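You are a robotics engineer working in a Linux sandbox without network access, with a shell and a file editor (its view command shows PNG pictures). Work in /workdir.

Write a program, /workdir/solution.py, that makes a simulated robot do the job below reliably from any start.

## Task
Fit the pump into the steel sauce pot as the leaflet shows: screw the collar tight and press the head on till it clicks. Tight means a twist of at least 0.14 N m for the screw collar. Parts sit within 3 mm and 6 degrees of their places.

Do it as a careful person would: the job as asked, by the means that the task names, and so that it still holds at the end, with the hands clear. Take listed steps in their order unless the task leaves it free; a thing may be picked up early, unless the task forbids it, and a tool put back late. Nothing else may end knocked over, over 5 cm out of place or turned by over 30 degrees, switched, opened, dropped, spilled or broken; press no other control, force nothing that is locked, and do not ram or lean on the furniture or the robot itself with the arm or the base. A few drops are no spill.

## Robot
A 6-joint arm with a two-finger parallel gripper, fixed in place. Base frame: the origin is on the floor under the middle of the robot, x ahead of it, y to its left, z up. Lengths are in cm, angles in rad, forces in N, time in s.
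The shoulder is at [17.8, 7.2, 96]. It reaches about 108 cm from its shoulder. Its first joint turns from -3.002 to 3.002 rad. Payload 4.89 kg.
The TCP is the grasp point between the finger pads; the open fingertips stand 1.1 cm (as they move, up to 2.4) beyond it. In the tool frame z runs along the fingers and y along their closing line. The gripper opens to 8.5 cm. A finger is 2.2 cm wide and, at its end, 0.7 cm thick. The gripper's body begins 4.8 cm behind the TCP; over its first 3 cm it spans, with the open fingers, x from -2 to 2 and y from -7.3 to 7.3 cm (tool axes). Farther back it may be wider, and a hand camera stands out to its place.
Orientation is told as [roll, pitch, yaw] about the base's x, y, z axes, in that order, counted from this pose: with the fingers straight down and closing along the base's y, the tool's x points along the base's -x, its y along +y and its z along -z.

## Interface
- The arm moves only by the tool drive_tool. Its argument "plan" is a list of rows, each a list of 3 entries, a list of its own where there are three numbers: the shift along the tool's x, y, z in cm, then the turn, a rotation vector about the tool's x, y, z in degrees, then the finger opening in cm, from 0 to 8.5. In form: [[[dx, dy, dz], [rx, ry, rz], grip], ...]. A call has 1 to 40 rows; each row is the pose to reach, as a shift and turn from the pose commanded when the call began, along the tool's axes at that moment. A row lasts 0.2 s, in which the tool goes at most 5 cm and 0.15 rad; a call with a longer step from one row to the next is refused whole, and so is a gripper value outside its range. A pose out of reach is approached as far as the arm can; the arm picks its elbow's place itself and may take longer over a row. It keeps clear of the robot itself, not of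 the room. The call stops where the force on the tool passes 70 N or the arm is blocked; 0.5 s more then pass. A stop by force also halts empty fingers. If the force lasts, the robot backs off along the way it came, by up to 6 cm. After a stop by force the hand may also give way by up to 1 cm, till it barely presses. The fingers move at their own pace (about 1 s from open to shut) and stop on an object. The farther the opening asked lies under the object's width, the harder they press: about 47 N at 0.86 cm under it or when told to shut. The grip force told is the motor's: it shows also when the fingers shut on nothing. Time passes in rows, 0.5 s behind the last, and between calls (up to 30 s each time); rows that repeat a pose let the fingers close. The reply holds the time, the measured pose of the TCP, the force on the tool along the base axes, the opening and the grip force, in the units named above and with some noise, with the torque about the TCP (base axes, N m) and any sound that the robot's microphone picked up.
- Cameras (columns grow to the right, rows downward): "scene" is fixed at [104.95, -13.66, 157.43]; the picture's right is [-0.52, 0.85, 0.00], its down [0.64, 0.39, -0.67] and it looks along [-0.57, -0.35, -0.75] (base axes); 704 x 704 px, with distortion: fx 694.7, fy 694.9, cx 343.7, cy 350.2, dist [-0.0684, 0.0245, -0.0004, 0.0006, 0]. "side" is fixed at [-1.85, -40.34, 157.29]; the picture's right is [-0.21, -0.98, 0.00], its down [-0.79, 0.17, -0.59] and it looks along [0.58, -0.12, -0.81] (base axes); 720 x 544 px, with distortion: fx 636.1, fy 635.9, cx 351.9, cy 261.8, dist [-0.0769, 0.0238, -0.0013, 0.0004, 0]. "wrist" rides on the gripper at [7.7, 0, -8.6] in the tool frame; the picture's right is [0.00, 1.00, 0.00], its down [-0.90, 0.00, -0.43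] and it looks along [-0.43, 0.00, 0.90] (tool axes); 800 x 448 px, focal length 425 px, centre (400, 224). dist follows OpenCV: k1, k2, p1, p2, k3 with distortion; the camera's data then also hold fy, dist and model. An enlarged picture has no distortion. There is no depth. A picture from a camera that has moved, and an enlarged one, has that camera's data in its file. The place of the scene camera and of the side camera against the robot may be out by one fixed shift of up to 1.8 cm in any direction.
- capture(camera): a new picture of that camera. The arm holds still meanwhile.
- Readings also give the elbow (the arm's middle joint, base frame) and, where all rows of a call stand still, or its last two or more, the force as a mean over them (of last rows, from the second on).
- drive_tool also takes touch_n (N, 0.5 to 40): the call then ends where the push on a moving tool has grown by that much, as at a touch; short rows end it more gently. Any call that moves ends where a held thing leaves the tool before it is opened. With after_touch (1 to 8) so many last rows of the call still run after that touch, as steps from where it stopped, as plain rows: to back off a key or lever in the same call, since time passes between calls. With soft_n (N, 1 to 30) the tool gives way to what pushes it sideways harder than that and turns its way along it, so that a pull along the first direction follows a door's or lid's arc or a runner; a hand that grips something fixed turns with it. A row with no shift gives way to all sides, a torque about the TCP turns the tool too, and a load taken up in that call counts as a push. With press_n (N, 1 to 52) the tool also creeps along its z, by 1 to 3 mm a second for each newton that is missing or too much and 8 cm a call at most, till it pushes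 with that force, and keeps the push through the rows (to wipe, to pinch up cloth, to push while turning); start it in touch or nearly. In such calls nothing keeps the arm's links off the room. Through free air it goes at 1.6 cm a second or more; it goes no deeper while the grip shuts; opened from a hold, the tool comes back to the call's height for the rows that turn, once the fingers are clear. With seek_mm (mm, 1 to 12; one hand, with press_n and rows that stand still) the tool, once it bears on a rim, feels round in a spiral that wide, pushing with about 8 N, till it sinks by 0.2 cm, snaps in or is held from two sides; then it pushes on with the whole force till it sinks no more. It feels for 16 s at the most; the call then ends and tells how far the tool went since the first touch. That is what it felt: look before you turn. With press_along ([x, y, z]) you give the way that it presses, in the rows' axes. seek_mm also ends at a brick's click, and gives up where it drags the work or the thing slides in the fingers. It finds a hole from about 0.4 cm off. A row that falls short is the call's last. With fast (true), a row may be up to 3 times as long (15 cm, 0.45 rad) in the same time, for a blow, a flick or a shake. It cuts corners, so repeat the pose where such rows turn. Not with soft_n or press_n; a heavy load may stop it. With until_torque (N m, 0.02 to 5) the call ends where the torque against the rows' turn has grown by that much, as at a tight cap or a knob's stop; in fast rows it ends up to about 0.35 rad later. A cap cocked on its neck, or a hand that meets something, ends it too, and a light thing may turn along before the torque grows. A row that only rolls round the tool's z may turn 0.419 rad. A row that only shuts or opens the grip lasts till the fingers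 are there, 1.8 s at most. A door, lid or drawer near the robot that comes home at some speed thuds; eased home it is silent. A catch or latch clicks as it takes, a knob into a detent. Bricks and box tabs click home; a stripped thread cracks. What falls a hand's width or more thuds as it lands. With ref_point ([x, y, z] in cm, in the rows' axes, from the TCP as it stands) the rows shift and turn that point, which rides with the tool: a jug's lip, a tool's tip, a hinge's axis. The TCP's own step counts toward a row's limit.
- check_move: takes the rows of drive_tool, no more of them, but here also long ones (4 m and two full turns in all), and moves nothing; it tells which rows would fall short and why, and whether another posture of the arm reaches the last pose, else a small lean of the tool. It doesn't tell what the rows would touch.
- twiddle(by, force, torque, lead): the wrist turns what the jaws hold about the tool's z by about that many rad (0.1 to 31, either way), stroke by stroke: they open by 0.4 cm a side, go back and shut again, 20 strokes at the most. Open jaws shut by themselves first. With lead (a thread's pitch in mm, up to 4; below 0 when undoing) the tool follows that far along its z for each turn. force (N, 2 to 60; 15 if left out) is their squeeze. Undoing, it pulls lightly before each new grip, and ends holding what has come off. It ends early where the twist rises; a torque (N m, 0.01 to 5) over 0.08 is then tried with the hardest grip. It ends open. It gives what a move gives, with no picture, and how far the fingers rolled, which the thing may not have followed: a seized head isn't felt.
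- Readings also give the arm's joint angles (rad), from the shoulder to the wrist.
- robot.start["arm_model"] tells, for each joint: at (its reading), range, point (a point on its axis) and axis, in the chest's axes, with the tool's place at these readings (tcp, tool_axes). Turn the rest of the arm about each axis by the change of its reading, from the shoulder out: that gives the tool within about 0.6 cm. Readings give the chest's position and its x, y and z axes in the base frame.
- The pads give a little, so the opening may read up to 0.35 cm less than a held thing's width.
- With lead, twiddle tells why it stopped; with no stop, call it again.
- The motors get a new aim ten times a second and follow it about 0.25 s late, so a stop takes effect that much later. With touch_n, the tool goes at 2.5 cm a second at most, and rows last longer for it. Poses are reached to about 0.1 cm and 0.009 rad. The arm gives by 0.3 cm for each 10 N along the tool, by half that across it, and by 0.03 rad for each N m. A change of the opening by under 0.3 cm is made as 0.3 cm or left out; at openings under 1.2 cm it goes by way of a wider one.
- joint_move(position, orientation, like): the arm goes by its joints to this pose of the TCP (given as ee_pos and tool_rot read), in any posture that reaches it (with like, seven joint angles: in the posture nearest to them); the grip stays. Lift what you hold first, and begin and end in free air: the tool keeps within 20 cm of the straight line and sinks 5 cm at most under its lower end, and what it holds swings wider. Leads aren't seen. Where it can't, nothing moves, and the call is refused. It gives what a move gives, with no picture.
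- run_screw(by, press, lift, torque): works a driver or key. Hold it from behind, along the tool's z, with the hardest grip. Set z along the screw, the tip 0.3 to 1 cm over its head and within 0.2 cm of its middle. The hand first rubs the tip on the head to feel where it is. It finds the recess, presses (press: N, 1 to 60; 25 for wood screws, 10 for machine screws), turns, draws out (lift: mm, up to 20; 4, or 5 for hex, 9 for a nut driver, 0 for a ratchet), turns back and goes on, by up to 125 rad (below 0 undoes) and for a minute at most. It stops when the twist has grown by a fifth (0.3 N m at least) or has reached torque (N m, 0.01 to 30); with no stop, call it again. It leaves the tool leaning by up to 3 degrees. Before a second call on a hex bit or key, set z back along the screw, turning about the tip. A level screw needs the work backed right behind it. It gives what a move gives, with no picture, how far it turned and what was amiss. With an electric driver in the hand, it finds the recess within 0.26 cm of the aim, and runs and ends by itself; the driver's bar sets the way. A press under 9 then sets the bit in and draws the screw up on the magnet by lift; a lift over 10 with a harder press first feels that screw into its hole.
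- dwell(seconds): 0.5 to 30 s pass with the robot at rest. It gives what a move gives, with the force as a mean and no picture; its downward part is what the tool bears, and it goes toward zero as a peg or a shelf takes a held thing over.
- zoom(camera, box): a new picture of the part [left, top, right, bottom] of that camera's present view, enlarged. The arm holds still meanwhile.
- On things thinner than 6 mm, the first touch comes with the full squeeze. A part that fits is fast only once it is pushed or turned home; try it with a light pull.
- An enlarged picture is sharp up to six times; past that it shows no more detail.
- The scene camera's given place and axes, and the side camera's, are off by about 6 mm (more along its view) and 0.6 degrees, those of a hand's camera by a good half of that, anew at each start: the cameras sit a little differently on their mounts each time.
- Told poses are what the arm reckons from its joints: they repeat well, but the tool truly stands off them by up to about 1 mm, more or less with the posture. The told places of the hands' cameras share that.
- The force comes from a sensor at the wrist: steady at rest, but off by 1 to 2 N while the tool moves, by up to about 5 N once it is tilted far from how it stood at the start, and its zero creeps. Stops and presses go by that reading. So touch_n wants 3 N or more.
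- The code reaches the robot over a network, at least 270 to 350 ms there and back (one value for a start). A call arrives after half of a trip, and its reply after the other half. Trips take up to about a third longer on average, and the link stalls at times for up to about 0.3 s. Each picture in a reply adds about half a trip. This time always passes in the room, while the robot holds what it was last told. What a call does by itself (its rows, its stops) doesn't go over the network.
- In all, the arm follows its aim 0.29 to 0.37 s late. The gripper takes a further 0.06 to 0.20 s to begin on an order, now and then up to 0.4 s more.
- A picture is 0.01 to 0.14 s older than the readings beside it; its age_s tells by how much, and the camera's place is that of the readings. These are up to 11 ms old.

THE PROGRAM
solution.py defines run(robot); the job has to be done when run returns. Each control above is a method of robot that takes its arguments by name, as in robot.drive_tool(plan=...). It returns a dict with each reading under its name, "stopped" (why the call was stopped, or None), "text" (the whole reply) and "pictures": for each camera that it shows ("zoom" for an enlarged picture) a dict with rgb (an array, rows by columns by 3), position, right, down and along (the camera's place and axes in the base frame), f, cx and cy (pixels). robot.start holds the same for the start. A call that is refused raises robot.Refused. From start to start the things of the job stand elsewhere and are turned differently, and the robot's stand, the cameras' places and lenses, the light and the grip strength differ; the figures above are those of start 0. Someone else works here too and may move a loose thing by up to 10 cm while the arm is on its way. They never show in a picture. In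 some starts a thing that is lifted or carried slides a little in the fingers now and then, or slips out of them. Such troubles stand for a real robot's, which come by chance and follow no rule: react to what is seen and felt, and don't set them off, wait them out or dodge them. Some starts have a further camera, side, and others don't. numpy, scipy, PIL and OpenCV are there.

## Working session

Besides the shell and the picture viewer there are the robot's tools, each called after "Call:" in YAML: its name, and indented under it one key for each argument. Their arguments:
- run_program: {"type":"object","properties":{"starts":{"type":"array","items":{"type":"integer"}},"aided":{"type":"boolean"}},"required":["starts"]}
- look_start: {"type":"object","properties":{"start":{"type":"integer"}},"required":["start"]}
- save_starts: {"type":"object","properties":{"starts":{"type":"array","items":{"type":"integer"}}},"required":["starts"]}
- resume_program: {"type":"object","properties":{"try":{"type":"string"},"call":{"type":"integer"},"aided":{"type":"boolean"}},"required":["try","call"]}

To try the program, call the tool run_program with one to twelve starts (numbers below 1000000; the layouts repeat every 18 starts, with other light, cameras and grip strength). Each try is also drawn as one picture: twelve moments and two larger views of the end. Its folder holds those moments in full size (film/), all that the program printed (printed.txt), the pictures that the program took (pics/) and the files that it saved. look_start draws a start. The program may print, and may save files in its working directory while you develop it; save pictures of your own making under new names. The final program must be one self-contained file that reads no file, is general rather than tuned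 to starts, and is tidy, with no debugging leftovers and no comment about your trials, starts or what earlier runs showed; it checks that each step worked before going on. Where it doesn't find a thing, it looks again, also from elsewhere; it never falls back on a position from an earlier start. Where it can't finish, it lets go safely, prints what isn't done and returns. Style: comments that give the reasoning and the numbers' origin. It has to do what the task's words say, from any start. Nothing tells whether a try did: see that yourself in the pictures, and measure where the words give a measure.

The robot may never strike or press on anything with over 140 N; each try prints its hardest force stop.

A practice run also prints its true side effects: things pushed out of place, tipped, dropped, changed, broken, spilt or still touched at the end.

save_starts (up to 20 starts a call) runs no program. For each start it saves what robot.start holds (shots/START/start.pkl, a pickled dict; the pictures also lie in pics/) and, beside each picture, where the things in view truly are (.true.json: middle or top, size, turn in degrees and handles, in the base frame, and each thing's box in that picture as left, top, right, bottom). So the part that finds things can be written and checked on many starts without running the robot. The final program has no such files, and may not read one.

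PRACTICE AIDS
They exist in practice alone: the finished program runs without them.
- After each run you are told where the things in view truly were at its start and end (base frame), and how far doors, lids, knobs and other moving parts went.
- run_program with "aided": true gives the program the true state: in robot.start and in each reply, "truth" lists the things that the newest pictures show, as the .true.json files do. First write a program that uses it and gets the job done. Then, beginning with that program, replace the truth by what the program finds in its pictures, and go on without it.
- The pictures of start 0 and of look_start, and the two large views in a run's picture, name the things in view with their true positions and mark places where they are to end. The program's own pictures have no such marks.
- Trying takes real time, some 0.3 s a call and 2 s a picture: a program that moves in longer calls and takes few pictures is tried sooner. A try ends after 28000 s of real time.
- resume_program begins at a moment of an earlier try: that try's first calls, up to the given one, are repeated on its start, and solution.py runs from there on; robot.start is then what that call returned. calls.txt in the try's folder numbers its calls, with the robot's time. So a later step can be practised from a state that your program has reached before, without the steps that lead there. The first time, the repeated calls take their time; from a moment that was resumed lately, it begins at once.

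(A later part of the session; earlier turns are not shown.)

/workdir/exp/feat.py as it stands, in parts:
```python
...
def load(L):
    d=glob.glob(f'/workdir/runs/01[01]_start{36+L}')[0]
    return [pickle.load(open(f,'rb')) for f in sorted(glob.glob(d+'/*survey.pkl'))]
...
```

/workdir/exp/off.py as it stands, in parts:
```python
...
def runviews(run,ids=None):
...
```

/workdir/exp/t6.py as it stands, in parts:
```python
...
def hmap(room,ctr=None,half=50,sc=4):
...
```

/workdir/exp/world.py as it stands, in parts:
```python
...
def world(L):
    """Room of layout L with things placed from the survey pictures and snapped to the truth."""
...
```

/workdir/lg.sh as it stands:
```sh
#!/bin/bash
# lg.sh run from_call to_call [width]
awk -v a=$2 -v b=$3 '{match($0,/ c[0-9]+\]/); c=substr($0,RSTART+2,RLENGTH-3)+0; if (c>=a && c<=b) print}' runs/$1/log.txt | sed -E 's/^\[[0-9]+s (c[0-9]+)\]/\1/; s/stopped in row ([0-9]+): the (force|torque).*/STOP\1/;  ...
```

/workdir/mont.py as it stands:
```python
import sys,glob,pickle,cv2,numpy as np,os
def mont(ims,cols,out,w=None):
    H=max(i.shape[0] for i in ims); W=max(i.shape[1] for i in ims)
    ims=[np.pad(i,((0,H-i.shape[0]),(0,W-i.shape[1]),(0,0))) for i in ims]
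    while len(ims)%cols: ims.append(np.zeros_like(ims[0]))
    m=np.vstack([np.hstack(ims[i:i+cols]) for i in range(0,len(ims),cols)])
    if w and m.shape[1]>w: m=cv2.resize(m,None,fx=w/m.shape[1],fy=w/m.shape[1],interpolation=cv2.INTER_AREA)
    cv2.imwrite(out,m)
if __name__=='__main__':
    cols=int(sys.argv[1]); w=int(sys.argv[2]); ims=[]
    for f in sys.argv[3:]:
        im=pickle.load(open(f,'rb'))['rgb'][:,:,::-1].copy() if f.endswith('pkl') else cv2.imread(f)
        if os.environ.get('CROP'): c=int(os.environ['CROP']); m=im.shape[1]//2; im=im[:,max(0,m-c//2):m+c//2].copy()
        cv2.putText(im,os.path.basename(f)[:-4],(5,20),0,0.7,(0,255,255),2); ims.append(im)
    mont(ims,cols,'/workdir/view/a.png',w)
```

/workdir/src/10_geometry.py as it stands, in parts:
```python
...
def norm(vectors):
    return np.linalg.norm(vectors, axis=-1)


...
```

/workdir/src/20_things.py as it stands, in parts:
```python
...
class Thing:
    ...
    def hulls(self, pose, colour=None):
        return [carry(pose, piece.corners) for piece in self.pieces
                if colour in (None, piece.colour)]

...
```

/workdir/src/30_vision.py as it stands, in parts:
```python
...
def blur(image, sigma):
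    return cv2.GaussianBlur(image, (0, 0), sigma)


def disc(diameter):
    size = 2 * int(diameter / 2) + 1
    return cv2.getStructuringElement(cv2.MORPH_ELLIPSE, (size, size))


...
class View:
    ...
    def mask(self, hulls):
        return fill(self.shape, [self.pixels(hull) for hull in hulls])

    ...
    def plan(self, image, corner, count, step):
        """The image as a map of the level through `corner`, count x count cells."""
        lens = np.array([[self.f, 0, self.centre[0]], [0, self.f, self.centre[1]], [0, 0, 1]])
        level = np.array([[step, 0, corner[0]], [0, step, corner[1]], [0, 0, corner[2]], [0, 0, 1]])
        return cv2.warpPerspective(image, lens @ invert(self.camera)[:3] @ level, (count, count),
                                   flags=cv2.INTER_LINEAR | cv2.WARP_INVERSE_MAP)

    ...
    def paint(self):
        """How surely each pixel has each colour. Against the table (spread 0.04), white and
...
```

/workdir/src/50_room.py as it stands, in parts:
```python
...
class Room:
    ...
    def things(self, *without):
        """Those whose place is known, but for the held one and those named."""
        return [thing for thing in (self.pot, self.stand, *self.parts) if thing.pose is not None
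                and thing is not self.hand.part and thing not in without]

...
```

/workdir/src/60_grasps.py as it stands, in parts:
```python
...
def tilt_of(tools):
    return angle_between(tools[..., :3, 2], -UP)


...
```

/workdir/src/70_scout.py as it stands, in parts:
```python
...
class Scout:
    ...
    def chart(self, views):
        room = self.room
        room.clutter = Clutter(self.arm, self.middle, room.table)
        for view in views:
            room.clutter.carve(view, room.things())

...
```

```bash
cd /workdir && cat exp/off.py exp/world.py exp/t4.py exp/t6.py; nproc; ls runs | tail -30
```

```text
import sys,glob,pickle,time,os
sys.path.insert(0,'/workdir')
for f in sorted(glob.glob('/workdir/src/[1-7]*.py')): exec(compile(open(f).read(),f,'exec'))
from mont import mont
np.set_printoptions(precision=2,suppress=True,linewidth=200,legacy='1.25')
TRUTH=pickle.load(open('/workdir/truth18.pkl','rb'))
def load(files):
    ps=[pickle.load(open(f,'rb')) for f in files]; eye=Eye(ps[0],ps[0]['tool'])
    return eye,[View(eye,p,p['tool'],p.get('width',8.5)) for p in ps]
def survey(L):
    eye,views=load(sorted(glob.glob(f'/workdir/runs/01[01]_start{36+L}/*survey.pkl'))); eye.learn_table(views); return eye,views
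def draw(view,things,im=None,col=(0,255,0)):
    im=view.rgb[:,:,::-1].copy() if im is None else im
    for t,p in things:
        m=view.mask(t.hulls(p)); cs,_=cv2.findContours(m,cv2.RETR_EXTERNAL,cv2.CHAIN_APPROX_NONE); cv2.drawContours(im,cs,-1,col,1)
    return im
def true(L,name): return [v for k,v in TRUTH[L].items() if name in k][0]

def runviews(run,ids=None):
    st=pickle.load(open(f'/workdir/runs/{run}/state.pkl','rb')); V={}; eye=None
    for f in sorted(glob.glob(f'/workdir/runs/{run}/v*.pkl')):
        n=int(f[-7:-4])
        if eye is not None and ids is not None and n not in ids: continue
        p=pickle.load(open(f,'rb')); p['rgb']=cv2.imdecode(p['rgb'],1)
        if eye is None: eye=Eye(p,p['tool']); eye.error=st['error']; eye.table_tone=st['tone']
        V[n]=View(eye,p,p['tool'],p['width'],p['hidden']); V[n].n=n; V[n].truth=p['truth']
    return eye,V,st
THINGS={t.name:t for t in (make_pot(),make_stand(),*make_parts())}
def others_of(rec):
    import copy; out=[]
    for n,p in rec['others']: t=copy.copy(THINGS[n]); t.pose=p; out.append(t)
    return out
def overlay(v,thing,pose,others=(),size=400,held=False):
    c=carry(pose,thing.middle); s=size/(2.6*thing.size*v.scale(c)); m=v.pixels(c)
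    M=np.array([[s,0,size/2-s*m[0]],[0,s,size/2-s*m[1]]]); im=cv2.warpAffine(v.rgb[:,:,::-1].copy(),M,(size,size),flags=cv2.INTER_CUBIC)
    pts,_=edges_of(v,thing,pose,others,v.past_fingers if held else v.free)
    for q in v.pixels(pts)*s+M[:,2]: cv2.circle(im,(int(round(q[0])),int(round(q[1]))),1,(0,255,0),-1)
    cv2.putText(im,f'{getattr(v,"n","")} {thing.name}',(3,14),0,.5,(0,255,255),1); return im
from off import *
class FakeRobot:
    def __init__(s,start): s.start=start
def world(L):
    """Room of layout L with things placed from the survey pictures and snapped to the truth."""
    S=pickle.load(open(f'/workdir/shots/{L}/start.pkl','rb')); hand=Hand(FakeRobot(S)); room=Room(hand); sc=Scout(room,S)
    eye,views=survey(L); room.table=74.0
    f=f'/workdir/exp/cache{L}.pkl'
    if not os.path.exists(f):
        t=true(L,'pot'); room.pot.pose=shift([*t['centre'][:2],74.0]); sc.chart(views); hand.eye=eye
        on=lambda p: room.clutter.table_inset(p)>-2.5
        c=find(room.stand,views,74.0,on,room.things())[0][1]
        room.stand.pose=max((Fit(room.stand,g@spin(y),views,LEVEL) for g in c for y in (0,np.pi)),key=lambda f:f.weight).pose
        for p in room.parts:
            t=true(L,p.name); ctr=np.array(t['centre']); mid=(p.corners.max(0)+p.corners.min(0))/2
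            if p.name=='barrel' or t['tilt']>30:
                c=find(p,views,74.0,lambda q:norm(q-ctr)<5,room.things(room.stand))[0][1]
                c=[g for g in c if abs(g[2,2])<.5][0]; g=Fit(p,c,views,LOOSE).pose
                az=np.arctan2(g[1,2],g[0,2]); g=aligning(UP,heading(az,np.radians({84:84.4,95:94.8}.get(t['tilt'],t['tilt']))))
            else: g=spin(np.radians(t['yaw']-90) if 'yaw' in t else np.radians(t['turn']-90))
            g=shift(ctr-carry(g,mid))@g
            low=carry(g,p.corners)[:,2].min()
            if abs(low-74)<.15: g=raised(g,74-low)
            p.pose=g
        pickle.dump({t.name:t.pose for t in room.things()},open(f,'wb'))
    for k,v in pickle.load(open(f,'rb')).items():
        for t in (room.pot,room.stand,*room.parts):
            if t.name==k: t.pose=v
    sc.chart(views); sc.label=np.radians([v for k,v in true(L,'pot').items() if k in('yaw','turn')][0]-90)
    hand.pose=views[-1].tool; hand.joints=hand.arm.joints(hand.pose)
    return room,sc,Planner(room),views
from world import *
for L in map(int,sys.argv[1:]) if len(sys.argv)>1 else range(18):
    room,sc,pl,views=world(L); out=f'L{L:2d} pot r{room.arm.out_from_shoulder(room.pot.centre)[1]:.0f}'
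    for p in room.parts:
        t=time.time(); az,r=room.arm.out_from_shoulder(p.centre); tilt=np.degrees(angle_between(p.pose[:3,2],UP))
        k=pl.direct_pick(p,p.pose); kind='D'
        if k is None: k=pl.shifting_pick(p); kind='S' if k else 'NONE'
        if tilt>30: out+=f' | {p.name} r{r:.0f} top{np.degrees(wrap(np.arctan2(p.pose[1,2],p.pose[0,2])-az)):.0f}'
        else: out+=f' | {p.name[:2]}'
        out+=f' {kind}'
        if k: out+=f' s{180-np.degrees(angle_between(k[1][:3,2],UP)):.0f} t{np.degrees(tilt_of(k[0]@k[1])):.0f}'
        if time.time()-t>3: out+=f' ({time.time()-t:.0f}s)'
        p.pose=room.seat_of(p); p.fitted=True
    print(out,flush=True)
from world import *
def hmap(room,ctr=None,half=50,sc=4):
    c=room.clutter; c.distance(np.zeros((1,3))); h=(c.field<=0).sum(0)*2
    im=cv2.applyColorMap(np.clip(h*7,0,255).astype(np.uint8),cv2.COLORMAP_JET); im[h==0]=(90,90,90); im[(h==0)&c.bare]=(200,200,200)
    im=cv2.resize(im,None,fx=sc,fy=sc,interpolation=cv2.INTER_NEAREST)
    px=lambda p:(p-c.corner)[...,:2]*sc+sc/2
    for t in room.things(): im[fill(im.shape[:2],[px(hh) for hh in t.hulls(t.pose)])>0]={'barrel':(255,255,255),'stand':(0,160,0),'pot':(40,40,40)}.get(t.name,(200,0,200))
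    cv2.circle(im,tuple(map(int,px(room.arm.shoulder))),10,(0,0,0),2)
    m=px(room.pot.centre if ctr is None else ctr)
    return cv2.getRectSubPix(im,(2*half*sc,2*half*sc),tuple(map(float,m)))[::-1].copy()
if __name__=='__main__':
    out=[]
    for L in map(int,sys.argv[1:]):
        room,sc,pl,views=world(L); im=hmap(room,half=60); cv2.putText(im,str(L),(5,25),0,1,(0,255,255),2); out.append(im)
    mont(out,3,'/workdir/view/a.png',1500)
2
011_start47
011_start48
011_start49
011_start50
011_start51
011_start52
011_start53
012_start13
013_start8
014_start8
015_start0
015_start13
015_start4
015_start5
015_start8
015_start9
016_start4
017_start4
018_start1
018_start10
018_start11
018_start12
018_start13
018_start14
018_start15
018_start2
018_start3
018_start4
018_start6
018_start7
```

```bash
cd /workdir && ls runs/018_start10 | head -8; cat runs/018_start10/printed.txt; ./lg.sh 018_start10 0 200 140 | grep -v -E "fit (pot|stand)" | head -90
```

```text
calls.txt
film.png
log.txt
printed.txt
solution.py
state.pkl
v001.pkl
v002.pkl
85s c29 take: the barrel isn't where it was
338s c113 examine: there is no clear way for the arm
525s c171 examine: there is no clear way for the arm
718s c229 examine: there is no clear way for the arm
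958s c304 locate: the barrel wasn't found
1199s c379 locate: the barrel wasn't found
1442s c454 locate: the barrel wasn't found
1663s c522 examine: there is no clear way for the arm
Not done (there is no clear way for the arm): set the barrel into the pot; drop the spring into the barrel; set the plunger on the spring; put the collar on; screw the collar tight; press the head on; turn the spout over the label
end 1670s pics 247 cpu 324
c0 > begin
c11 > calibrate .
c23 = True cpu2
c23 > take_stock .
c23 find stand [1, 2, 3, 4, 5] [(1.14, 1, [83.2, -45.0, 74.5]), (0.39, 1, [61.4, -40.8, 74.5])]
c23 find collar [1, 2, 3, 4, 5] [(1.26, 3, [52.7, -60.5, 75.7]), (0.71, 3, [63.7, -61.3, 76.4])]
c23 find head [1, 2, 3, 4, 5] [(1.1, 4, [64.5, -61.4, 75.9]), (0.39, 4, [57.8, -74.0, 75.9]), (0.39, 4, [90.3, -40.0, 75.9])]
c23 find barrel [1, 2, 3, 4, 5] [(0.88, 1, [91.2, -39.9, 75.4]), (0.71, 2, [56.2, -69.8, 75.4]), (0.62, 1, [60.5, -69.5, 75.4])]
c23 find plunger [1, 2, 3, 4, 5] [(0.96, 1, [42.8, -54.0, 76.6]), (0.47, 1, [66.9, -68.6, 74.8]), (0.42, 1, [88.1, -42.0, 74.8])]
c23 find spring [1, 2, 3, 4, 5] [(0.87, 2, [74.6, -54.0, 75.8]), (0.54, 2, [53.3, -69.9, 74.8]), (0.5, 1, [87.4, -42.7, 74.8])]
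c23 > fit barrel
c23 > examine barrel <[85.98 -43.7 74.78] tilt84.4 yaw36>
c25 find barrel [12] [(0.82, 1, [91.2, -39.1, 75.4])]
c27 find barrel [12, 13] [(0.92, 1, [91.4, -39.8, 75.4])]
c27 fit barrel v[12, 13] q0.60 w51 <[85.67 -43.12 75.6] tilt89.3 yaw-55> moved [-0.17 0.01 0.26] E [0.07 -0.44 -0.53] tilt 97 
c27 = True cpu1
c27 > direct_pick barrel <[85.67 -43.12 75.6] tilt89.3 yaw-55>
c27 > shifting_pick barrel
c27 > direct_pick barrel <[43.74 -43.31 74.78] tilt84.4 yaw45>
c27 = (<[43.74 -43.31 74.78] tilt84.4 yaw-30>,<[1.44 0. 12.42] tilt126.0 yaw0>,2.55,1.30) cpu0
c27 = (<[85.67 -43.12 75.6] tilt89.3 yaw-149>,<[1.97 -0.72 7.2] tilt90.0 yaw-20>,2.55,1.30) cpu0
c27 > take barrel <[85.67 -43.12 75.6] tilt89.3 yaw-149> <[1.97 -0.72 7.2] tilt90.0 yaw-20> 2.55 1.30
c29 fit barrel v[14] q0.05 w-120 <[86.11 -43.63 75.6] tilt89.3 yaw-145> moved [0.21 -0.16 0.] E [5.71 -5.84 0.37] tilt 84 
c29 !! Setback("the barrel isn't where it was")
c29 > back_off
c31 > fit barrel
c31 > examine barrel <[85.67 -43.12 75.6] tilt89.3 yaw-55>
c33 find barrel [15] [(0.79, 1, [85.0, -35.6, 75.4])]
c35 find barrel [15, 16] [(1.01, 1, [85.0, -35.6, 75.4])]
c35 fit barrel v[15, 16] q0.92 w265 <[85.6 -29.16 74.66] tilt83.1 yaw-91> moved [-0.08 0.04 0.02] E [0.06 -0.1 0.03] tilt 84 
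c35 fit barrel v[15, 16] q0.87 w230 <[85.57 -29.14 74.78] tilt84.4 yaw-90> moved [0.01 0. 0.] E [0.06 -0.09 0.03] tilt 84 
c35 = True cpu1
c35 > direct_pick barrel <[85.57 -29.14 74.78] tilt84.4 yaw-90>
c35 > shifting_pick barrel
c35 > direct_pick barrel <[59.61 -26.07 74.78] tilt84.4 yaw-0>
c35 = (<[59.61 -26.07 74.78] tilt84.4 yaw-0>,<[1.44 0. 12.42] tilt126.0 yaw0>,2.55,1.30) cpu0
c35 = (<[85.57 -29.14 74.78] tilt84.4 yaw85>,<[1.59 0. 7.2] tilt90.0 yaw0>,2.55,1.30) cpu0
c35 > take barrel <[85.57 -29.14 74.78] tilt84.4 yaw85> <[1.59 0. 7.2] tilt90.0 yaw0> 2.55 1.30
c37 fit barrel v[17] q0.95 w117 <[85.53 -29.15 74.78] tilt84.4 yaw85> moved [-0.05 -0.01 0.] E [0.01 -0.1 0.03] tilt 84 
c39 drive 12 {'touch_n': 4.0} [84.93, -36.06, 77.08] F [-0.5, 0.3, 0.9] Mz 0.02 w 3.89 q7 1.098 
c41 > direct_pick barrel <[59.61 -26.07 74.78] tilt84.4 yaw-0>
c41 = (<[59.61 -26.07 74.78] tilt84.4 yaw-0>,<[1.44 0. 12.42] tilt126.0 yaw0>,2.55,1.30) cpu0
c41 > lay_down <[59.61 -26.07 74.78] tilt84.4 yaw-0>
c43 drive 14 {'touch_n': 4.0} [52.68, -26.12, 76.73] F [-0.4, 0.3, 0.0] Mz 0.03 w 2.44 q7 2.41 
c44 drive 2 {} [52.68, -26.12, 76.73] F [-0.29, 0.18, 0.21] Mz 0.03 w 3.77 q7 2.41 thud, thud 
c45 > examine barrel <[59.63 -26.12 74.44] tilt84.6 yaw2>
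c47 find barrel [18] []
c47 find barrel [18] []
c49 find barrel [18, 19] []
c49 find barrel [19] []
c49 = False cpu0
c49 > survey
c59 > take_stock .
c59 find stand [20, 21, 22, 23, 24] [(1.17, 1, [83.0, -45.2, 74.5]), (0.39, 1, [61.4, -41.0, 74.5])]
c59 find collar [20, 21, 22, 23, 24] [(1.26, 3, [52.6, -60.6, 75.7]), (0.71, 3, [63.8, -61.3, 76.4])]
c59 find head [20, 21, 22, 23, 24] [(1.11, 4, [64.5, -61.5, 75.9]), (0.42, 4, [57.6, -73.8, 75.9]), (0.38, 4, [52.0, -59.5, 75.6])]
c59 find barrel [20, 21, 22, 23, 24] [(0.72, 2, [56.1, -69.8, 75.4]), (0.52, 2, [92.4, -68.5, 75.4]), (0.44, 1, [72.7, -68.6, 75.4])]
c59 find plunger [20, 21, 22, 23, 24] [(0.97, 1, [42.7, -53.9, 76.6]), (0.48, 1, [65.9, -68.8, 74.8])]
c59 find spring [20, 21, 22, 23, 24] [(0.82, 2, [74.7, -54.0, 75.8]), (0.54, 2, [53.4, -69.9, 74.8]), (0.49, 2, [42.7, -53.8, 75.8])]
c59 > examine barrel <[73.11 -61.62 74.78] tilt84.4 yaw180>
c61 find barrel [25] [(0.45, 1, [72.6, -68.7, 75.4]), (0.43, 1, [60.1, -69.5, 75.4])]
c63 find barrel [25, 26] [(0.57, 1, [72.6, -68.7, 75.4]), (0.52, 1, [60.7, -69.5, 75.4]), (0.5, 1, [84.1, -68.0, 75.4])]
c63 fit barrel v[25, 26] q0.32 w-111 <[66.08 -68.93 75.1] tilt86.2 yaw0> moved [-0.08 0.16 0.11] E [17.46 -42.18 74.17] tilt 84 
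c63 fit barrel v[25, 26] q0.30 w-119 <[66.15 -69.14 74.78] tilt84.4 yaw3> moved [0.05 -0.08 0.] E [17.51 -42.28 74.03] tilt 84 
c63 fit barrel v[25, 26] q0.35 w-104 <[53.4 -70.23 74.96] tilt86.9 yaw-50> moved [-0.87 -0.17 -0.11] E [4.77 -43.34 73.96] tilt 84 
c63 fit barrel v[25, 26] q0.32 w-124 <[53.47 -70.34 74.78] tilt84.4 yaw-32> moved [0.03 0.06 0.] E [4.8 -43.3 74.03] tilt 84 
c65 find barrel [26, 27] [(0.55, 1, [72.4, -68.8, 75.4]), (0.48, 1, [85.5, -67.9, 75.4]), (0.44, 2, [57.0, -70.1, 75.4])]
c65 fit barrel v[26, 27] q0.31 w-117 <[65.98 -68.95 75.06] tilt87.0 yaw-33> moved [0.08 0.23 -0.01] E [17.37 -42.26 74.06] tilt 84 
c65 fit barrel v[26, 27] q0.30 w-125 <[66. -69.05 74.78] tilt84.4 yaw-18> moved [-0. -0.09 0.] E [17.37 -42.35 74.03] tilt 84 
c65 fit barrel v[26, 27] q0.27 w-144 <[91.79 -66.57 74.48] tilt84.6 yaw-151> moved [-0.08 0.02 -0.33] E [32.12 -41.25 73.71] tilt 84 
c65 fit barrel v[26, 27] q0.25 w-156 <[91.5 -66.44 74.78] tilt84.4 yaw-152> moved [-0.3 0.22 0.] E [31.82 -41.05 74.03] tilt 84 
c67 find barrel [27, 28] [(0.55, 1, [72.6, -68.8, 75.4]), (0.49, 1, [85.5, -68.0, 75.4]), (0.42, 2, [57.3, -69.9, 75.4])]
c67 fit barrel v[27, 28] q0.29 w-129 <[65.95 -69.23 74.71] tilt84.6 yaw29> moved [-0.19 0.07 -0.1] E [17.31 -42.43 73.94] tilt 84 
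c67 fit barrel v[27, 28] q0.28 w-136 <[65.96 -69.11 74.78] tilt84.4 yaw28> moved [0.01 0.02 0.] E [17.32 -42.39 74.03] tilt 84 
c67 fit barrel v[27, 28] q0.27 w-143 <[91.94 -66.58 74.42] tilt85.6 yaw177> moved [0.05 0.12 -0.5] E [32.27 -41.3 73.55] tilt 84 
c67 = False cpu4
c67 > examine barrel <[52.32 -59.16 85.18] tilt180.0 yaw-74>
c69 find barrel [29] [(0.56, 1, [53.2, -73.2, 75.4])]
c71 find barrel [29, 30] [(0.58, 2, [53.0, -73.4, 75.4]), (0.54, 1, [53.8, -82.2, 75.4]), (0.45, 2, [63.1, -69.6, 75.4])]
c71 fit barrel v[29, 30] q0.24 w-149 <[53.05 -80.44 73.84] tilt82.2 yaw92> moved [0.22 -0.62 -0.69] E [-1.03 -48.49 73.31] tilt 84 
c71 fit barrel v[29, 30] q0.38 w-59 <[51.8 -72.03 85.1] tilt170.9 yaw-79> moved [-0.09 -0.02 0.] E [-1.85 -44.94 78.27] tilt 84 
c71 fit barrel v[29, 30] q0.25 w-130 <[52.34 -76.45 74.39] tilt87.1 yaw-138> moved [-0.16 -0.58 -0.69] E [-0.75 -55.53 73.38] tilt 84 
c73 find barrel [30, 31] [(0.63, 1, [53.4, -82.2, 75.4]), (0.55, 2, [52.5, -75.2, 75.4])]
c73 fit barrel v[30, 31] q0.23 w-162 <[52.81 -88.94 76.46] tilt101.1 yaw-83> moved [0.02 -0.36 -0.2] E [-0.91 -57.06 74.09] tilt 84 
c73 fit barrel v[30, 31] q0.31 w-103 <[53.04 -69.23 74.37] tilt80.0 yaw-87> moved [0.21 -0.39 0.08] E [-1.48 -48.34 74.04] tilt 84 
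c73 fit barrel v[30, 31] q0.30 w-102 <[52.91 -71.85 84.75] tilt173.1 yaw-75> moved [0.35 -0.03 -0.38] E [-1.01 -44.84 77.89] tilt 84 
c75 find barrel [31, 32] [(0.61, 1, [53.2, -82.2, 75.4]), (0.54, 1, [52.7, -75.2, 75.4])]
c75 fit barrel v[31, 32] q0.21 w-168 <[53.06 -88.31 76.1] tilt93.2 yaw-104> moved [-0.35 0.38 0.32] E [-1.28 -56.32 74.49] tilt 84 
c75 fit barrel v[31, 32] q0.26 w-151 <[52.73 -68.54 74.76] tilt85.8 yaw-71> moved [0.15 0.22 -0.18] E [-1.39 -47.72 73.87] tilt 84 
c75 fit barrel v[31, 32] q0.25 w-154 <[52.7 -68.52 74.78] tilt84.4 yaw-76> moved [-0.14 0.03 0.] E [-1.52 -47.69 74.03] tilt 84 
```

View /workdir/runs/018_start10/film.png

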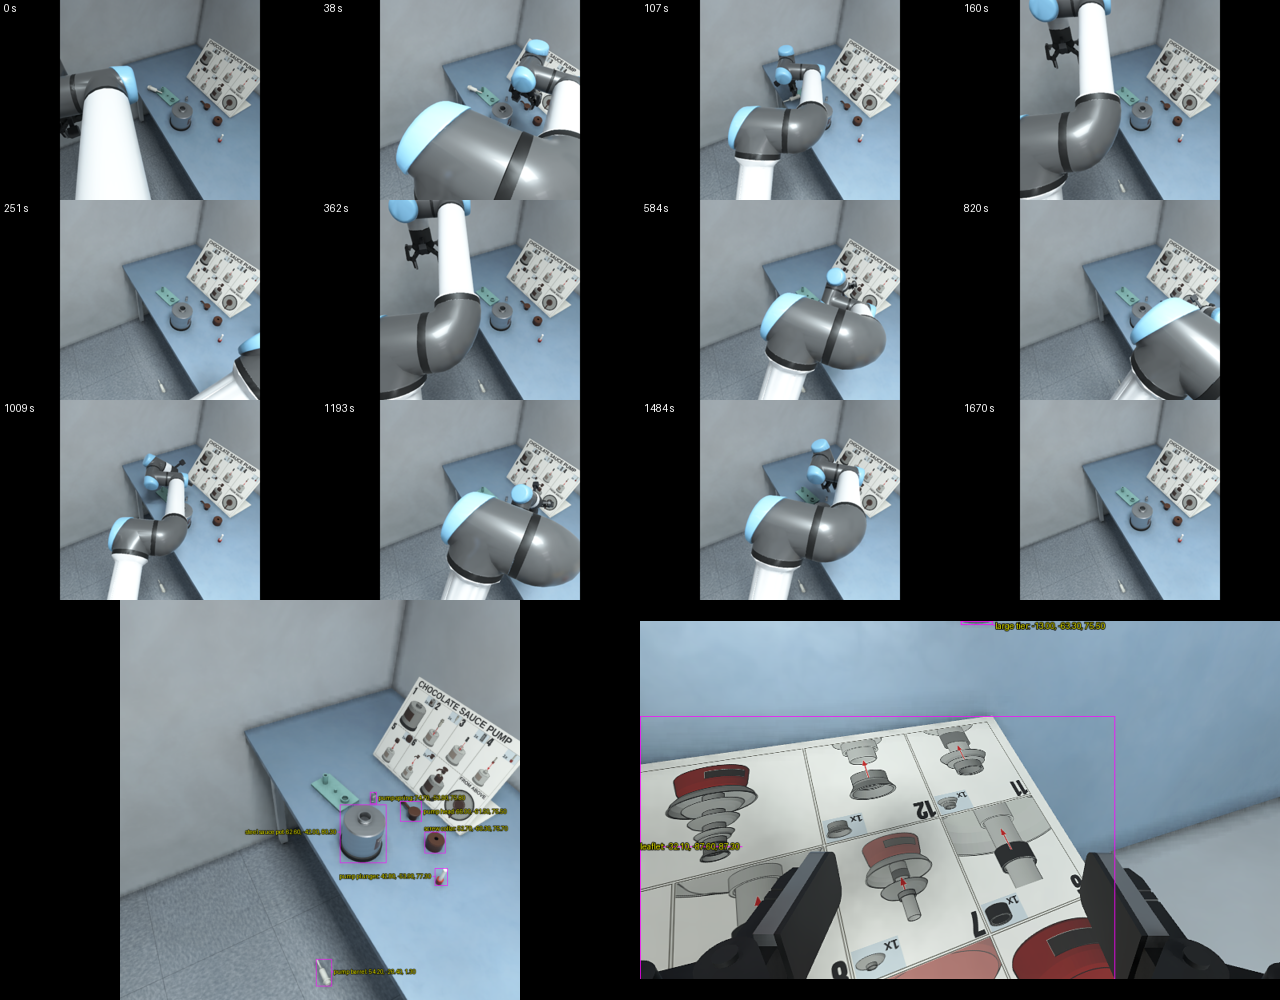

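```bash
cd /workdir && cat > exp/t12.py <<'E'
from world import *
def maps(views,room):
    c=room.clutter; n=c.count
    yes=np.zeros((n,n)); no=np.zeros((n,n)); rgb=np.zeros((n,n,3)); cnt=np.zeros((n,n)); strict=np.zeros((n,n))
    for v in views:
        modelled=cv2.dilate(v.mask([h for t in room.things() for h in t.hulls(t.pose)]),disc(21))>0
        t=blur(v.paint['table'],1.5)>0.5
        yes+=v.plan((t&v.free).astype(np.uint8),c.corner,n,1); no+=v.plan((~t&v.free&~modelled).astype(np.uint8),c.corner,n,1)
        d=blur(v.tones-v.eye.table_tone,2)
        strict+=v.plan((t&v.free&(d[...,2]>-0.35)).astype(np.uint8),c.corner,n,1)
        w=v.plan(v.free.astype(np.uint8),c.corner,n,1); rgb+=v.plan(v.rgb,c.corner,n,1)*w[...,None]; cnt+=w
    a=(rgb/np.maximum(cnt,1)[...,None])[...,::-1].astype(np.uint8)
    b=np.zeros_like(a); b[yes>0]=(0,0,255); b[(yes>0)&(no==0)]=(0,200,255); b[(strict>0)&(no==0)]=(0,200,0)
    m=(room.pot.centre-c.corner)[:2]
    f=lambda im: cv2.resize(cv2.getRectSubPix(im,(110,110),tuple(map(float,m)))[::-1].copy(),None,fx=2,fy=2,interpolation=cv2.INTER_NEAREST)
    return np.hstack([f(a),f(b)])
if __name__=='__main__':
    out=[]
    for L in range(18):
        room,sc,pl,views=world(L); im=maps(views,room); cv2.putText(im,str(L),(5,20),0,.7,(0,255,255),2); out.append(im)
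    room,sc,pl,views=world(10); eye,V,st=runviews('018_start10',range(1,12)); out.append(maps(list(V.values()),room))
    mont(out,4,'/workdir/view/a.png',1760)
E
cd exp && python t12.py
```

```text
(no output)
```

View /workdir/view/a.png

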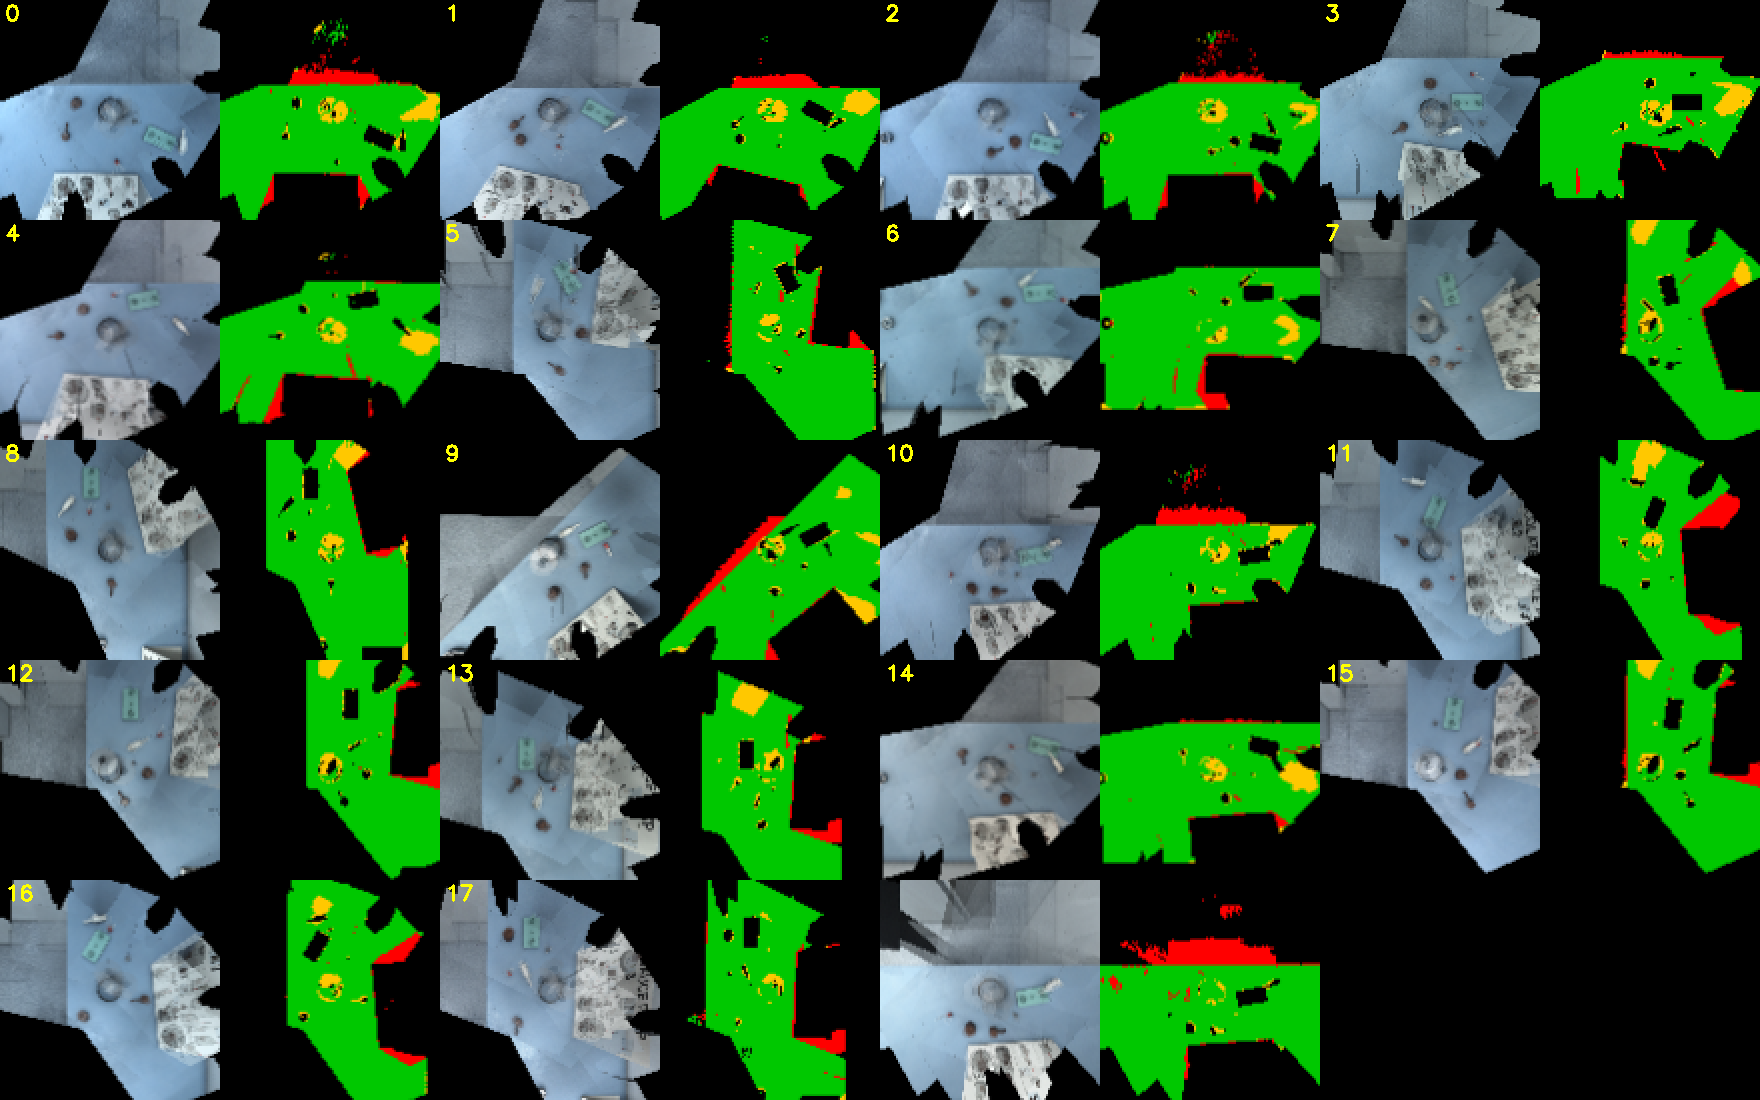

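```bash
cd /workdir && ./lg.sh 018_start10 76 240 120 | grep -E "> (examine|survey|take_stock)|find stand|!!" | head -30; cat > exp/t13.py <<'E'
from world import *
from t6 import hmap
eye,V,st=runviews('018_start10',range(1,112))
last=None
for n,v in V.items():
    for t in v.truth or []:
        if 'leaflet' in t['name'] and t['centre'][0]<10:
            if t['centre']!=last: print(n,t['centre'],v.tool[:3,3])
            last=t['centre']
for n in range(43,80): print(n,V[n].tool[:3,3].round(0),round(np.degrees(tilt_of(V[n].tool))),end=' | ')
E
cd exp && python t13.py
```

```text
c83 > survey
c97 > take_stock .
c97 find stand [37, 38, 39, 40, 41, 42, 43] [(1.29, 1, [83.3, -45.1, 74.5]), (0.36, 1, [58.9, -73.3, 74.5])]
c97 > examine barrel <[2.62 -77.81 74.78] tilt84.4 yaw180>
c105 > examine barrel <[-8.09 -56.09 74.78] tilt84.4 yaw-96>
c113 > examine barrel <[63.82 -61.54 85.18] tilt180.0 yaw-74>
c113 !! Setback('there is no clear way for the arm')
c115 > survey
c125 > take_stock .
c125 find stand [52, 53, 54, 55, 56] [(1.19, 1, [83.2, -45.2, 74.5]), (0.39, 1, [61.3, -41.1, 74.5])]
c125 > examine barrel <[73.08 -61.59 74.78] tilt84.4 yaw180>
c133 > examine barrel <[52.42 -59.1 85.18] tilt180.0 yaw-74>
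c141 > examine barrel <[62.35 -68.51 74.78] tilt84.4 yaw-168>
c149 > survey
c163 > take_stock .
c163 find stand [69, 70, 71, 72, 73, 74, 75] [(1.3, 1, [83.1, -45.2, 74.5]), (0.36, 1, [58.9, -73.1, 74.5])]
c163 > examine barrel <[2.47 -77.77 74.78] tilt84.4 yaw180>
c171 > examine barrel <[63.77 -61.54 85.18] tilt180.0 yaw-74>
c171 !! Setback('there is no clear way for the arm')
c173 > survey
c183 > take_stock .
c183 find stand [80, 81, 82, 83, 84] [(1.19, 1, [83.3, -45.2, 74.5]), (0.39, 1, [61.4, -41.0, 74.5])]
c183 > examine barrel <[73.02 -61.64 74.78] tilt84.4 yaw180>
c191 > examine barrel <[52.43 -59.15 85.18] tilt180.0 yaw-74>
c199 > examine barrel <[62.41 -68.56 74.78] tilt84.4 yaw-168>
c207 > survey
c221 > take_stock .
c221 find stand [97, 98, 99, 100, 101, 102, 103] [(1.29, 1, [83.2, -45.2, 74.5]), (0.36, 1, [58.9, -73.3, 74.5])]
c221 > examine barrel <[-3.47 -64.42 74.78] tilt84.4 yaw144>
c229 > examine barrel <[63.7 -61.58 85.18] tilt180.0 yaw-74>
44 [-21.0, -86.7, 87.3] [  6.84 -79.    88.07]
77 [-32.2, -86.7, 87.3] [-12.57 -75.26  90.8 ]
43 [ 28. -50. 112.] 14 | 44 [  7. -79.  88.] 43 | 45 [ -9. -80.  91.] 25 | 46 [  3. -78.  91.] 25 | 47 [ -9. -80.  91.] 25 | 48 [ -7. -70.  91.] 25 | 49 [-22. -70.  90.] 29 | 50 [ -5. -68.  88.] 43 | 51 [-19. -72.  91.] 25 | 52 [ 55. -24. 112.] 9 | 53 [ 43. -37. 113.] 9 | 54 [ 63. -49. 113.] 9 | 55 [ 80. -13. 113.] 9 | 56 [ 58.  -6. 112.] 8 | 57 [ 68. -55.  90.] 25 | 58 [ 79. -57.  85.] 56 | 59 [ 70. -58.  88.] 43 | 60 [ 79. -57.  85.] 56 | 61 [ 51. -54.  94.] 15 | 62 [ 35. -78.  92.] 56 | 63 [ 44. -67.  88.] 39 | 64 [ 45. -81.  90.] 29 | 65 [ 59. -59.  88.] 43 | 66 [ 51. -60.  88.] 39 | 67 [ 62. -62.  88.] 39 | 68 [ 42. -69.  86.] 55 | 69 [ 54. -24. 113.] 8 | 70 [ 43. -37. 113.] 9 | 71 [ 63. -49. 112.] 9 | 72 [ 80. -13. 113.]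 9 | 73 [ 58.  -6. 113.] 9 | 74 [ 52. -65. 113.] 3 | 75 [ 28. -50. 112.] 15 | 76 [  8. -78.  87.] 50 | 77 [-13. -75.  91.] 25 | 78 [ -5. -71.  88.] 43 | 79 [-18. -72.  91.] 25 | 
```

```bash
cd /workdir && cat > exp/t13.py <<'E'
from world import *
from t6 import hmap
eye,V,st=runviews('018_start10',range(37,53))
room,sc,pl,views=world(10); out=[]
for last in (43,44,47,51):
    sc.chart([V[n] for n in range(37,last+1)]); im=hmap(room,ctr=np.array([20,-50,0.]),half=60,sc=3); out.append(im)
print(sc.middle,room.clutter.corner)
for n in (43,44,47,49): out.append(V[n].rgb[:,:,::-1].copy())
mont(out,4,'/workdir/view/a.png',1500)
E
cd exp && python t13.py
```

```text
[ 85.14 -39.07  74.  ] [   0.14 -124.07   74.  ]
```

View /workdir/view/a.png

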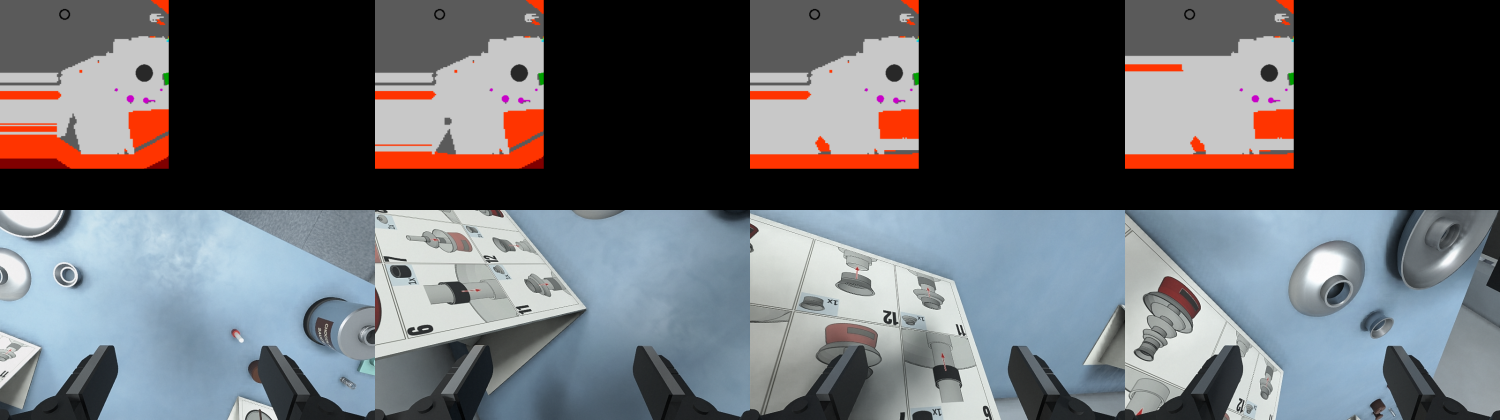

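```bash
cd /workdir && for r in runs/01[5-8]_start*; do grep -h -B7 "slipped" $r/log.txt | grep -E "slipped|drive|> take|> sight" | sed -E "s/ +/ /g; s/^/$(basename $r | sed 's/_start/:/') /" | cut -c1-190; done; grep -h "end " runs/01[5-8]*/printed.txt | tr '\n' ';'; python - <<'E'
import pickle,numpy as np
T=pickle.load(open('/workdir/truth18.pkl','rb'))
for L in range(18):
    pot=[v for k,v in T[L].items() if 'pot' in k][0]['centre']
    print(L,[int(np.linalg.norm(np.subtract(v['centre'],pot)[:2])) for k,v in T[L].items() if any(w in k for w in('barrel','spring','plunger','screw collar','pump head'))],end=' ')
E
```

```text
015:13 [442s c188] > take head <[37.24 57.11 74.13] tilt0.0 yaw-131> <[0. 0. 3.98] tilt180.0 yaw10> 3.76 1.30
015:13 [468s c193] drive 12 {'touch_n': 4.0} [37.25, 56.98, 78.01] F [0.2, 0.1, -0.1] Mz 0.0 w 5.03 q7 -0.182 
015:13 [471s c195] > sight head 0.03
015:13 [474s c196] drive 27 {} [39.96, 57.29, 87.02] F [0.8, -0.4, 0.4] Mz -0.01 w 2.85 q7 -0.604 stopped in row 8: the held thing left the tool; the commanded pose is now the measured one
015:13 [474s c196] !! Setback('the head slipped out of the fingers')
015:8 [102s c35] > sight barrel 4.71
015:8 [120s c42] drive 38 {'touch_n': 4.0} [51.4, 41.59, 90.5] F [-0.8, -0.5, 1.4] Mz -0.11 w 1.6 q7 -1.248 stopped in row 27: the held thing left the tool; the commanded pose is now the mea
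015:8 [120s c42] !! Setback('the barrel slipped out of the fingers')
018:15 [191s c68] > take spring <[33.91 65.58 73.97] tilt0.0 yaw-36> <[0. 0. 4.34] tilt180.0 yaw-10> 1.56 1.30
018:15 [202s c72] drive 12 {'touch_n': 4.0} [33.93, 65.51, 78.29] F [-0.8, -0.2, 1.0] Mz 0.02 w 2.83 q7 -1.349 
018:15 [205s c74] > sight spring 5.93
018:15 [208s c75] drive 13 {} [33.67, 51.32, 94.9] F [-0.5, -0.3, 0.1] Mz 0.0 w 0.73 q7 -1.773 thud stopped in row 13: the held thing left the tool; the commanded pose is now the measured on
018:15 [208s c75] !! Setback('the spring slipped out of the fingers')
018:15 [615s c237] > take head <[50.76 26.11 73.97] tilt0.0 yaw112> <[0. 0. 3.98] tilt180.0 yaw10> 3.76 1.30
018:15 [643s c241] drive 12 {'touch_n': 4.0} [50.78, 26.05, 77.92] F [0.5, -0.7, 0.7] Mz 0.01 w 5.04 q7 1.274 
018:15 [647s c243] > sight head 1.70
018:15 [650s c244] drive 16 {} [42.94, 40.44, 93.23] F [0.5, -0.5, 1.3] Mz 0.01 w 2.88 q7 1.803 thud stopped in row 11: the held thing left the tool; the commanded pose is now the measured o
018:15 [650s c244] !! Setback('the head slipped out of the fingers')
018:6 [451s c181] > take head <[ 37.56 -41.37 74.03] tilt0.0 yaw124> <[0. 0. 3.98] tilt180.0 yaw-10> 3.76 1.30
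018:6 [475s c185] drive 12 {'touch_n': 4.0} [37.58, -41.35, 77.97] F [0.0, 0.3, 0.7] Mz 0.01 w 5.05 q7 -0.038 
018:6 [478s c187] > sight head 4.80
018:6 [483s c188] drive 38 {} [42.17, -47.53, 96.66] F [0.1, 0.6, 0.2] Mz -0.02 w 2.89 q7 -0.74 stopped in row 16: the held thing left the tool; the commanded pose is now the measured on
018:6 [483s c188] !! Setback('the head slipped out of the fingers')
018:6 [529s c206] > take head <[ 49.36 -36.24 75.23] tilt75.0 yaw40> <[0. 1.11 4.23] tilt155.0 yaw90> 3.76 1.30
018:6 [540s c211] drive 12 {'touch_n': 4.0} [51.99, -38.99, 77.41] F [-0.8, -2.2, 0.2] Mz -0.24 w 5.05 q7 0.112 
018:6 [544s c213] drive 4 {} [52.01, -38.98, 80.36] F [-1.3, -1.7, -0.2] Mz -0.26 w 2.85 q7 0.103 stopped in row 4: the held thing left the tool; the commanded pose is now the measured one
018:6 [544s c213] !! Setback('the head slipped out of the fingers')
018:6 [567s c221] > take head <[ 49.51 -37.85 75.23] tilt75.0 yaw53> <[-0.23 1.32 3.93] tilt126.0 yaw100> 3.76 1.30
018:6 [581s c226] drive 12 {'touch_n': 4.0} [52.28, -39.85, 77.52] F [-0.5, -0.9, -0.3] Mz -0.05 w 5.05 q7 -0.281 
018:6 [585s c228] > sight head 4.79
018:6 [589s c229] drive 40 {} [51.84, -42.79, 94.27] F [0.0, 0.6, -0.4] Mz 0.02 w 2.85 q7 0.047 thud stopped in row 13: the held thing left the tool; the commanded pose is now the measured o
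018:6 [589s c229] !! Setback('the head slipped out of the fingers')
018:7 [516s c203] > take head <[41.5 29.48 73.98] tilt0.0 yaw23> <[0. 0. 3.98] tilt180.0 yaw-40> 3.76 1.30
018:7 [542s c208] drive 12 {'touch_n': 4.0} [41.43, 29.51, 77.98] F [0.3, 0.4, 0.7] Mz -0.01 w 5.05 q7 -2.436 
018:7 [547s c210] > sight head 2.27
018:7 [550s c211] drive 40 {} [42.05, 32.55, 83.42] F [0.2, 0.1, 0.1] Mz -0.05 w 2.88 q7 -1.52 stopped in row 13: the held thing left the tool; the commanded pose is now the measured on
018:7 [550s c211] !! Setback('the head slipped out of the fingers')
end 618s pics 64 cpu 55;end 708s pics 88 cpu 68;end 1836s pics 303 cpu 379;end 622s pics 60 cpu 58;end 524s pics 58 cpu 56;end 669s pics 68 cpu 61;[-2.7   0.81  0.51  0.74  0.82  0.92] would fall short: row 24, 27, 28, 29, 30, 31, 32, 33, 34, 35, 36, 37, 38 (row 24: joint 3 at its end (1 is at the shoulder); short by 3.6 cm and 5.986 rad; another posture of the arm reaches the last pose);end 646s pics 62 cpu 63;end 1670s pics 247 cpu 324;end 654s pics 60 cpu 63;end 711s pics 67 cpu 62;end 570s pics 61 cpu 64;end 557s pics 56 cpu 60;end 842s pics 88 cpu 117;end 568s pics 56 cpu 60;end 623s pics 62 cpu 68;end 570s pics 57 cpu 60;end 720s pics 77 cpu 76;end 742s pics 80 cpu 106;0 [38, 12, 25, 17, 24] 1 [31, 13, 18, 20, 16] 2 [29, 10, 40, 19, 19] 3 [12, 24, 27, 13, 17] 4 [35, 27, 17, 16, 27] 5 [19, 17, 29, 15, 18] 6 [31, 12, 39, 15, 23] 7 [11, 20, 16, 15, 20] 8 [30, 20, 21, 20, 18] 9 [14, 33, 28, 20, 19] 10 [27, 16, 23, 20, 19] 11 [34, 13, 17, 17, 14] 12 [19, 12, 29, 18, 15] 13 [14, 25, 9, 27, 19] 14 [32, 21, 15, 16, 14] 15 [24, 22, 26, 15, 23] 16 [35, 17, 29, 18, 15] 17 [13, 19, 21, 34, 24] grep: runs/016_start4/log.txt: No such file or directory
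grep: runs/017_start4/log.txt: No such file or directory
```

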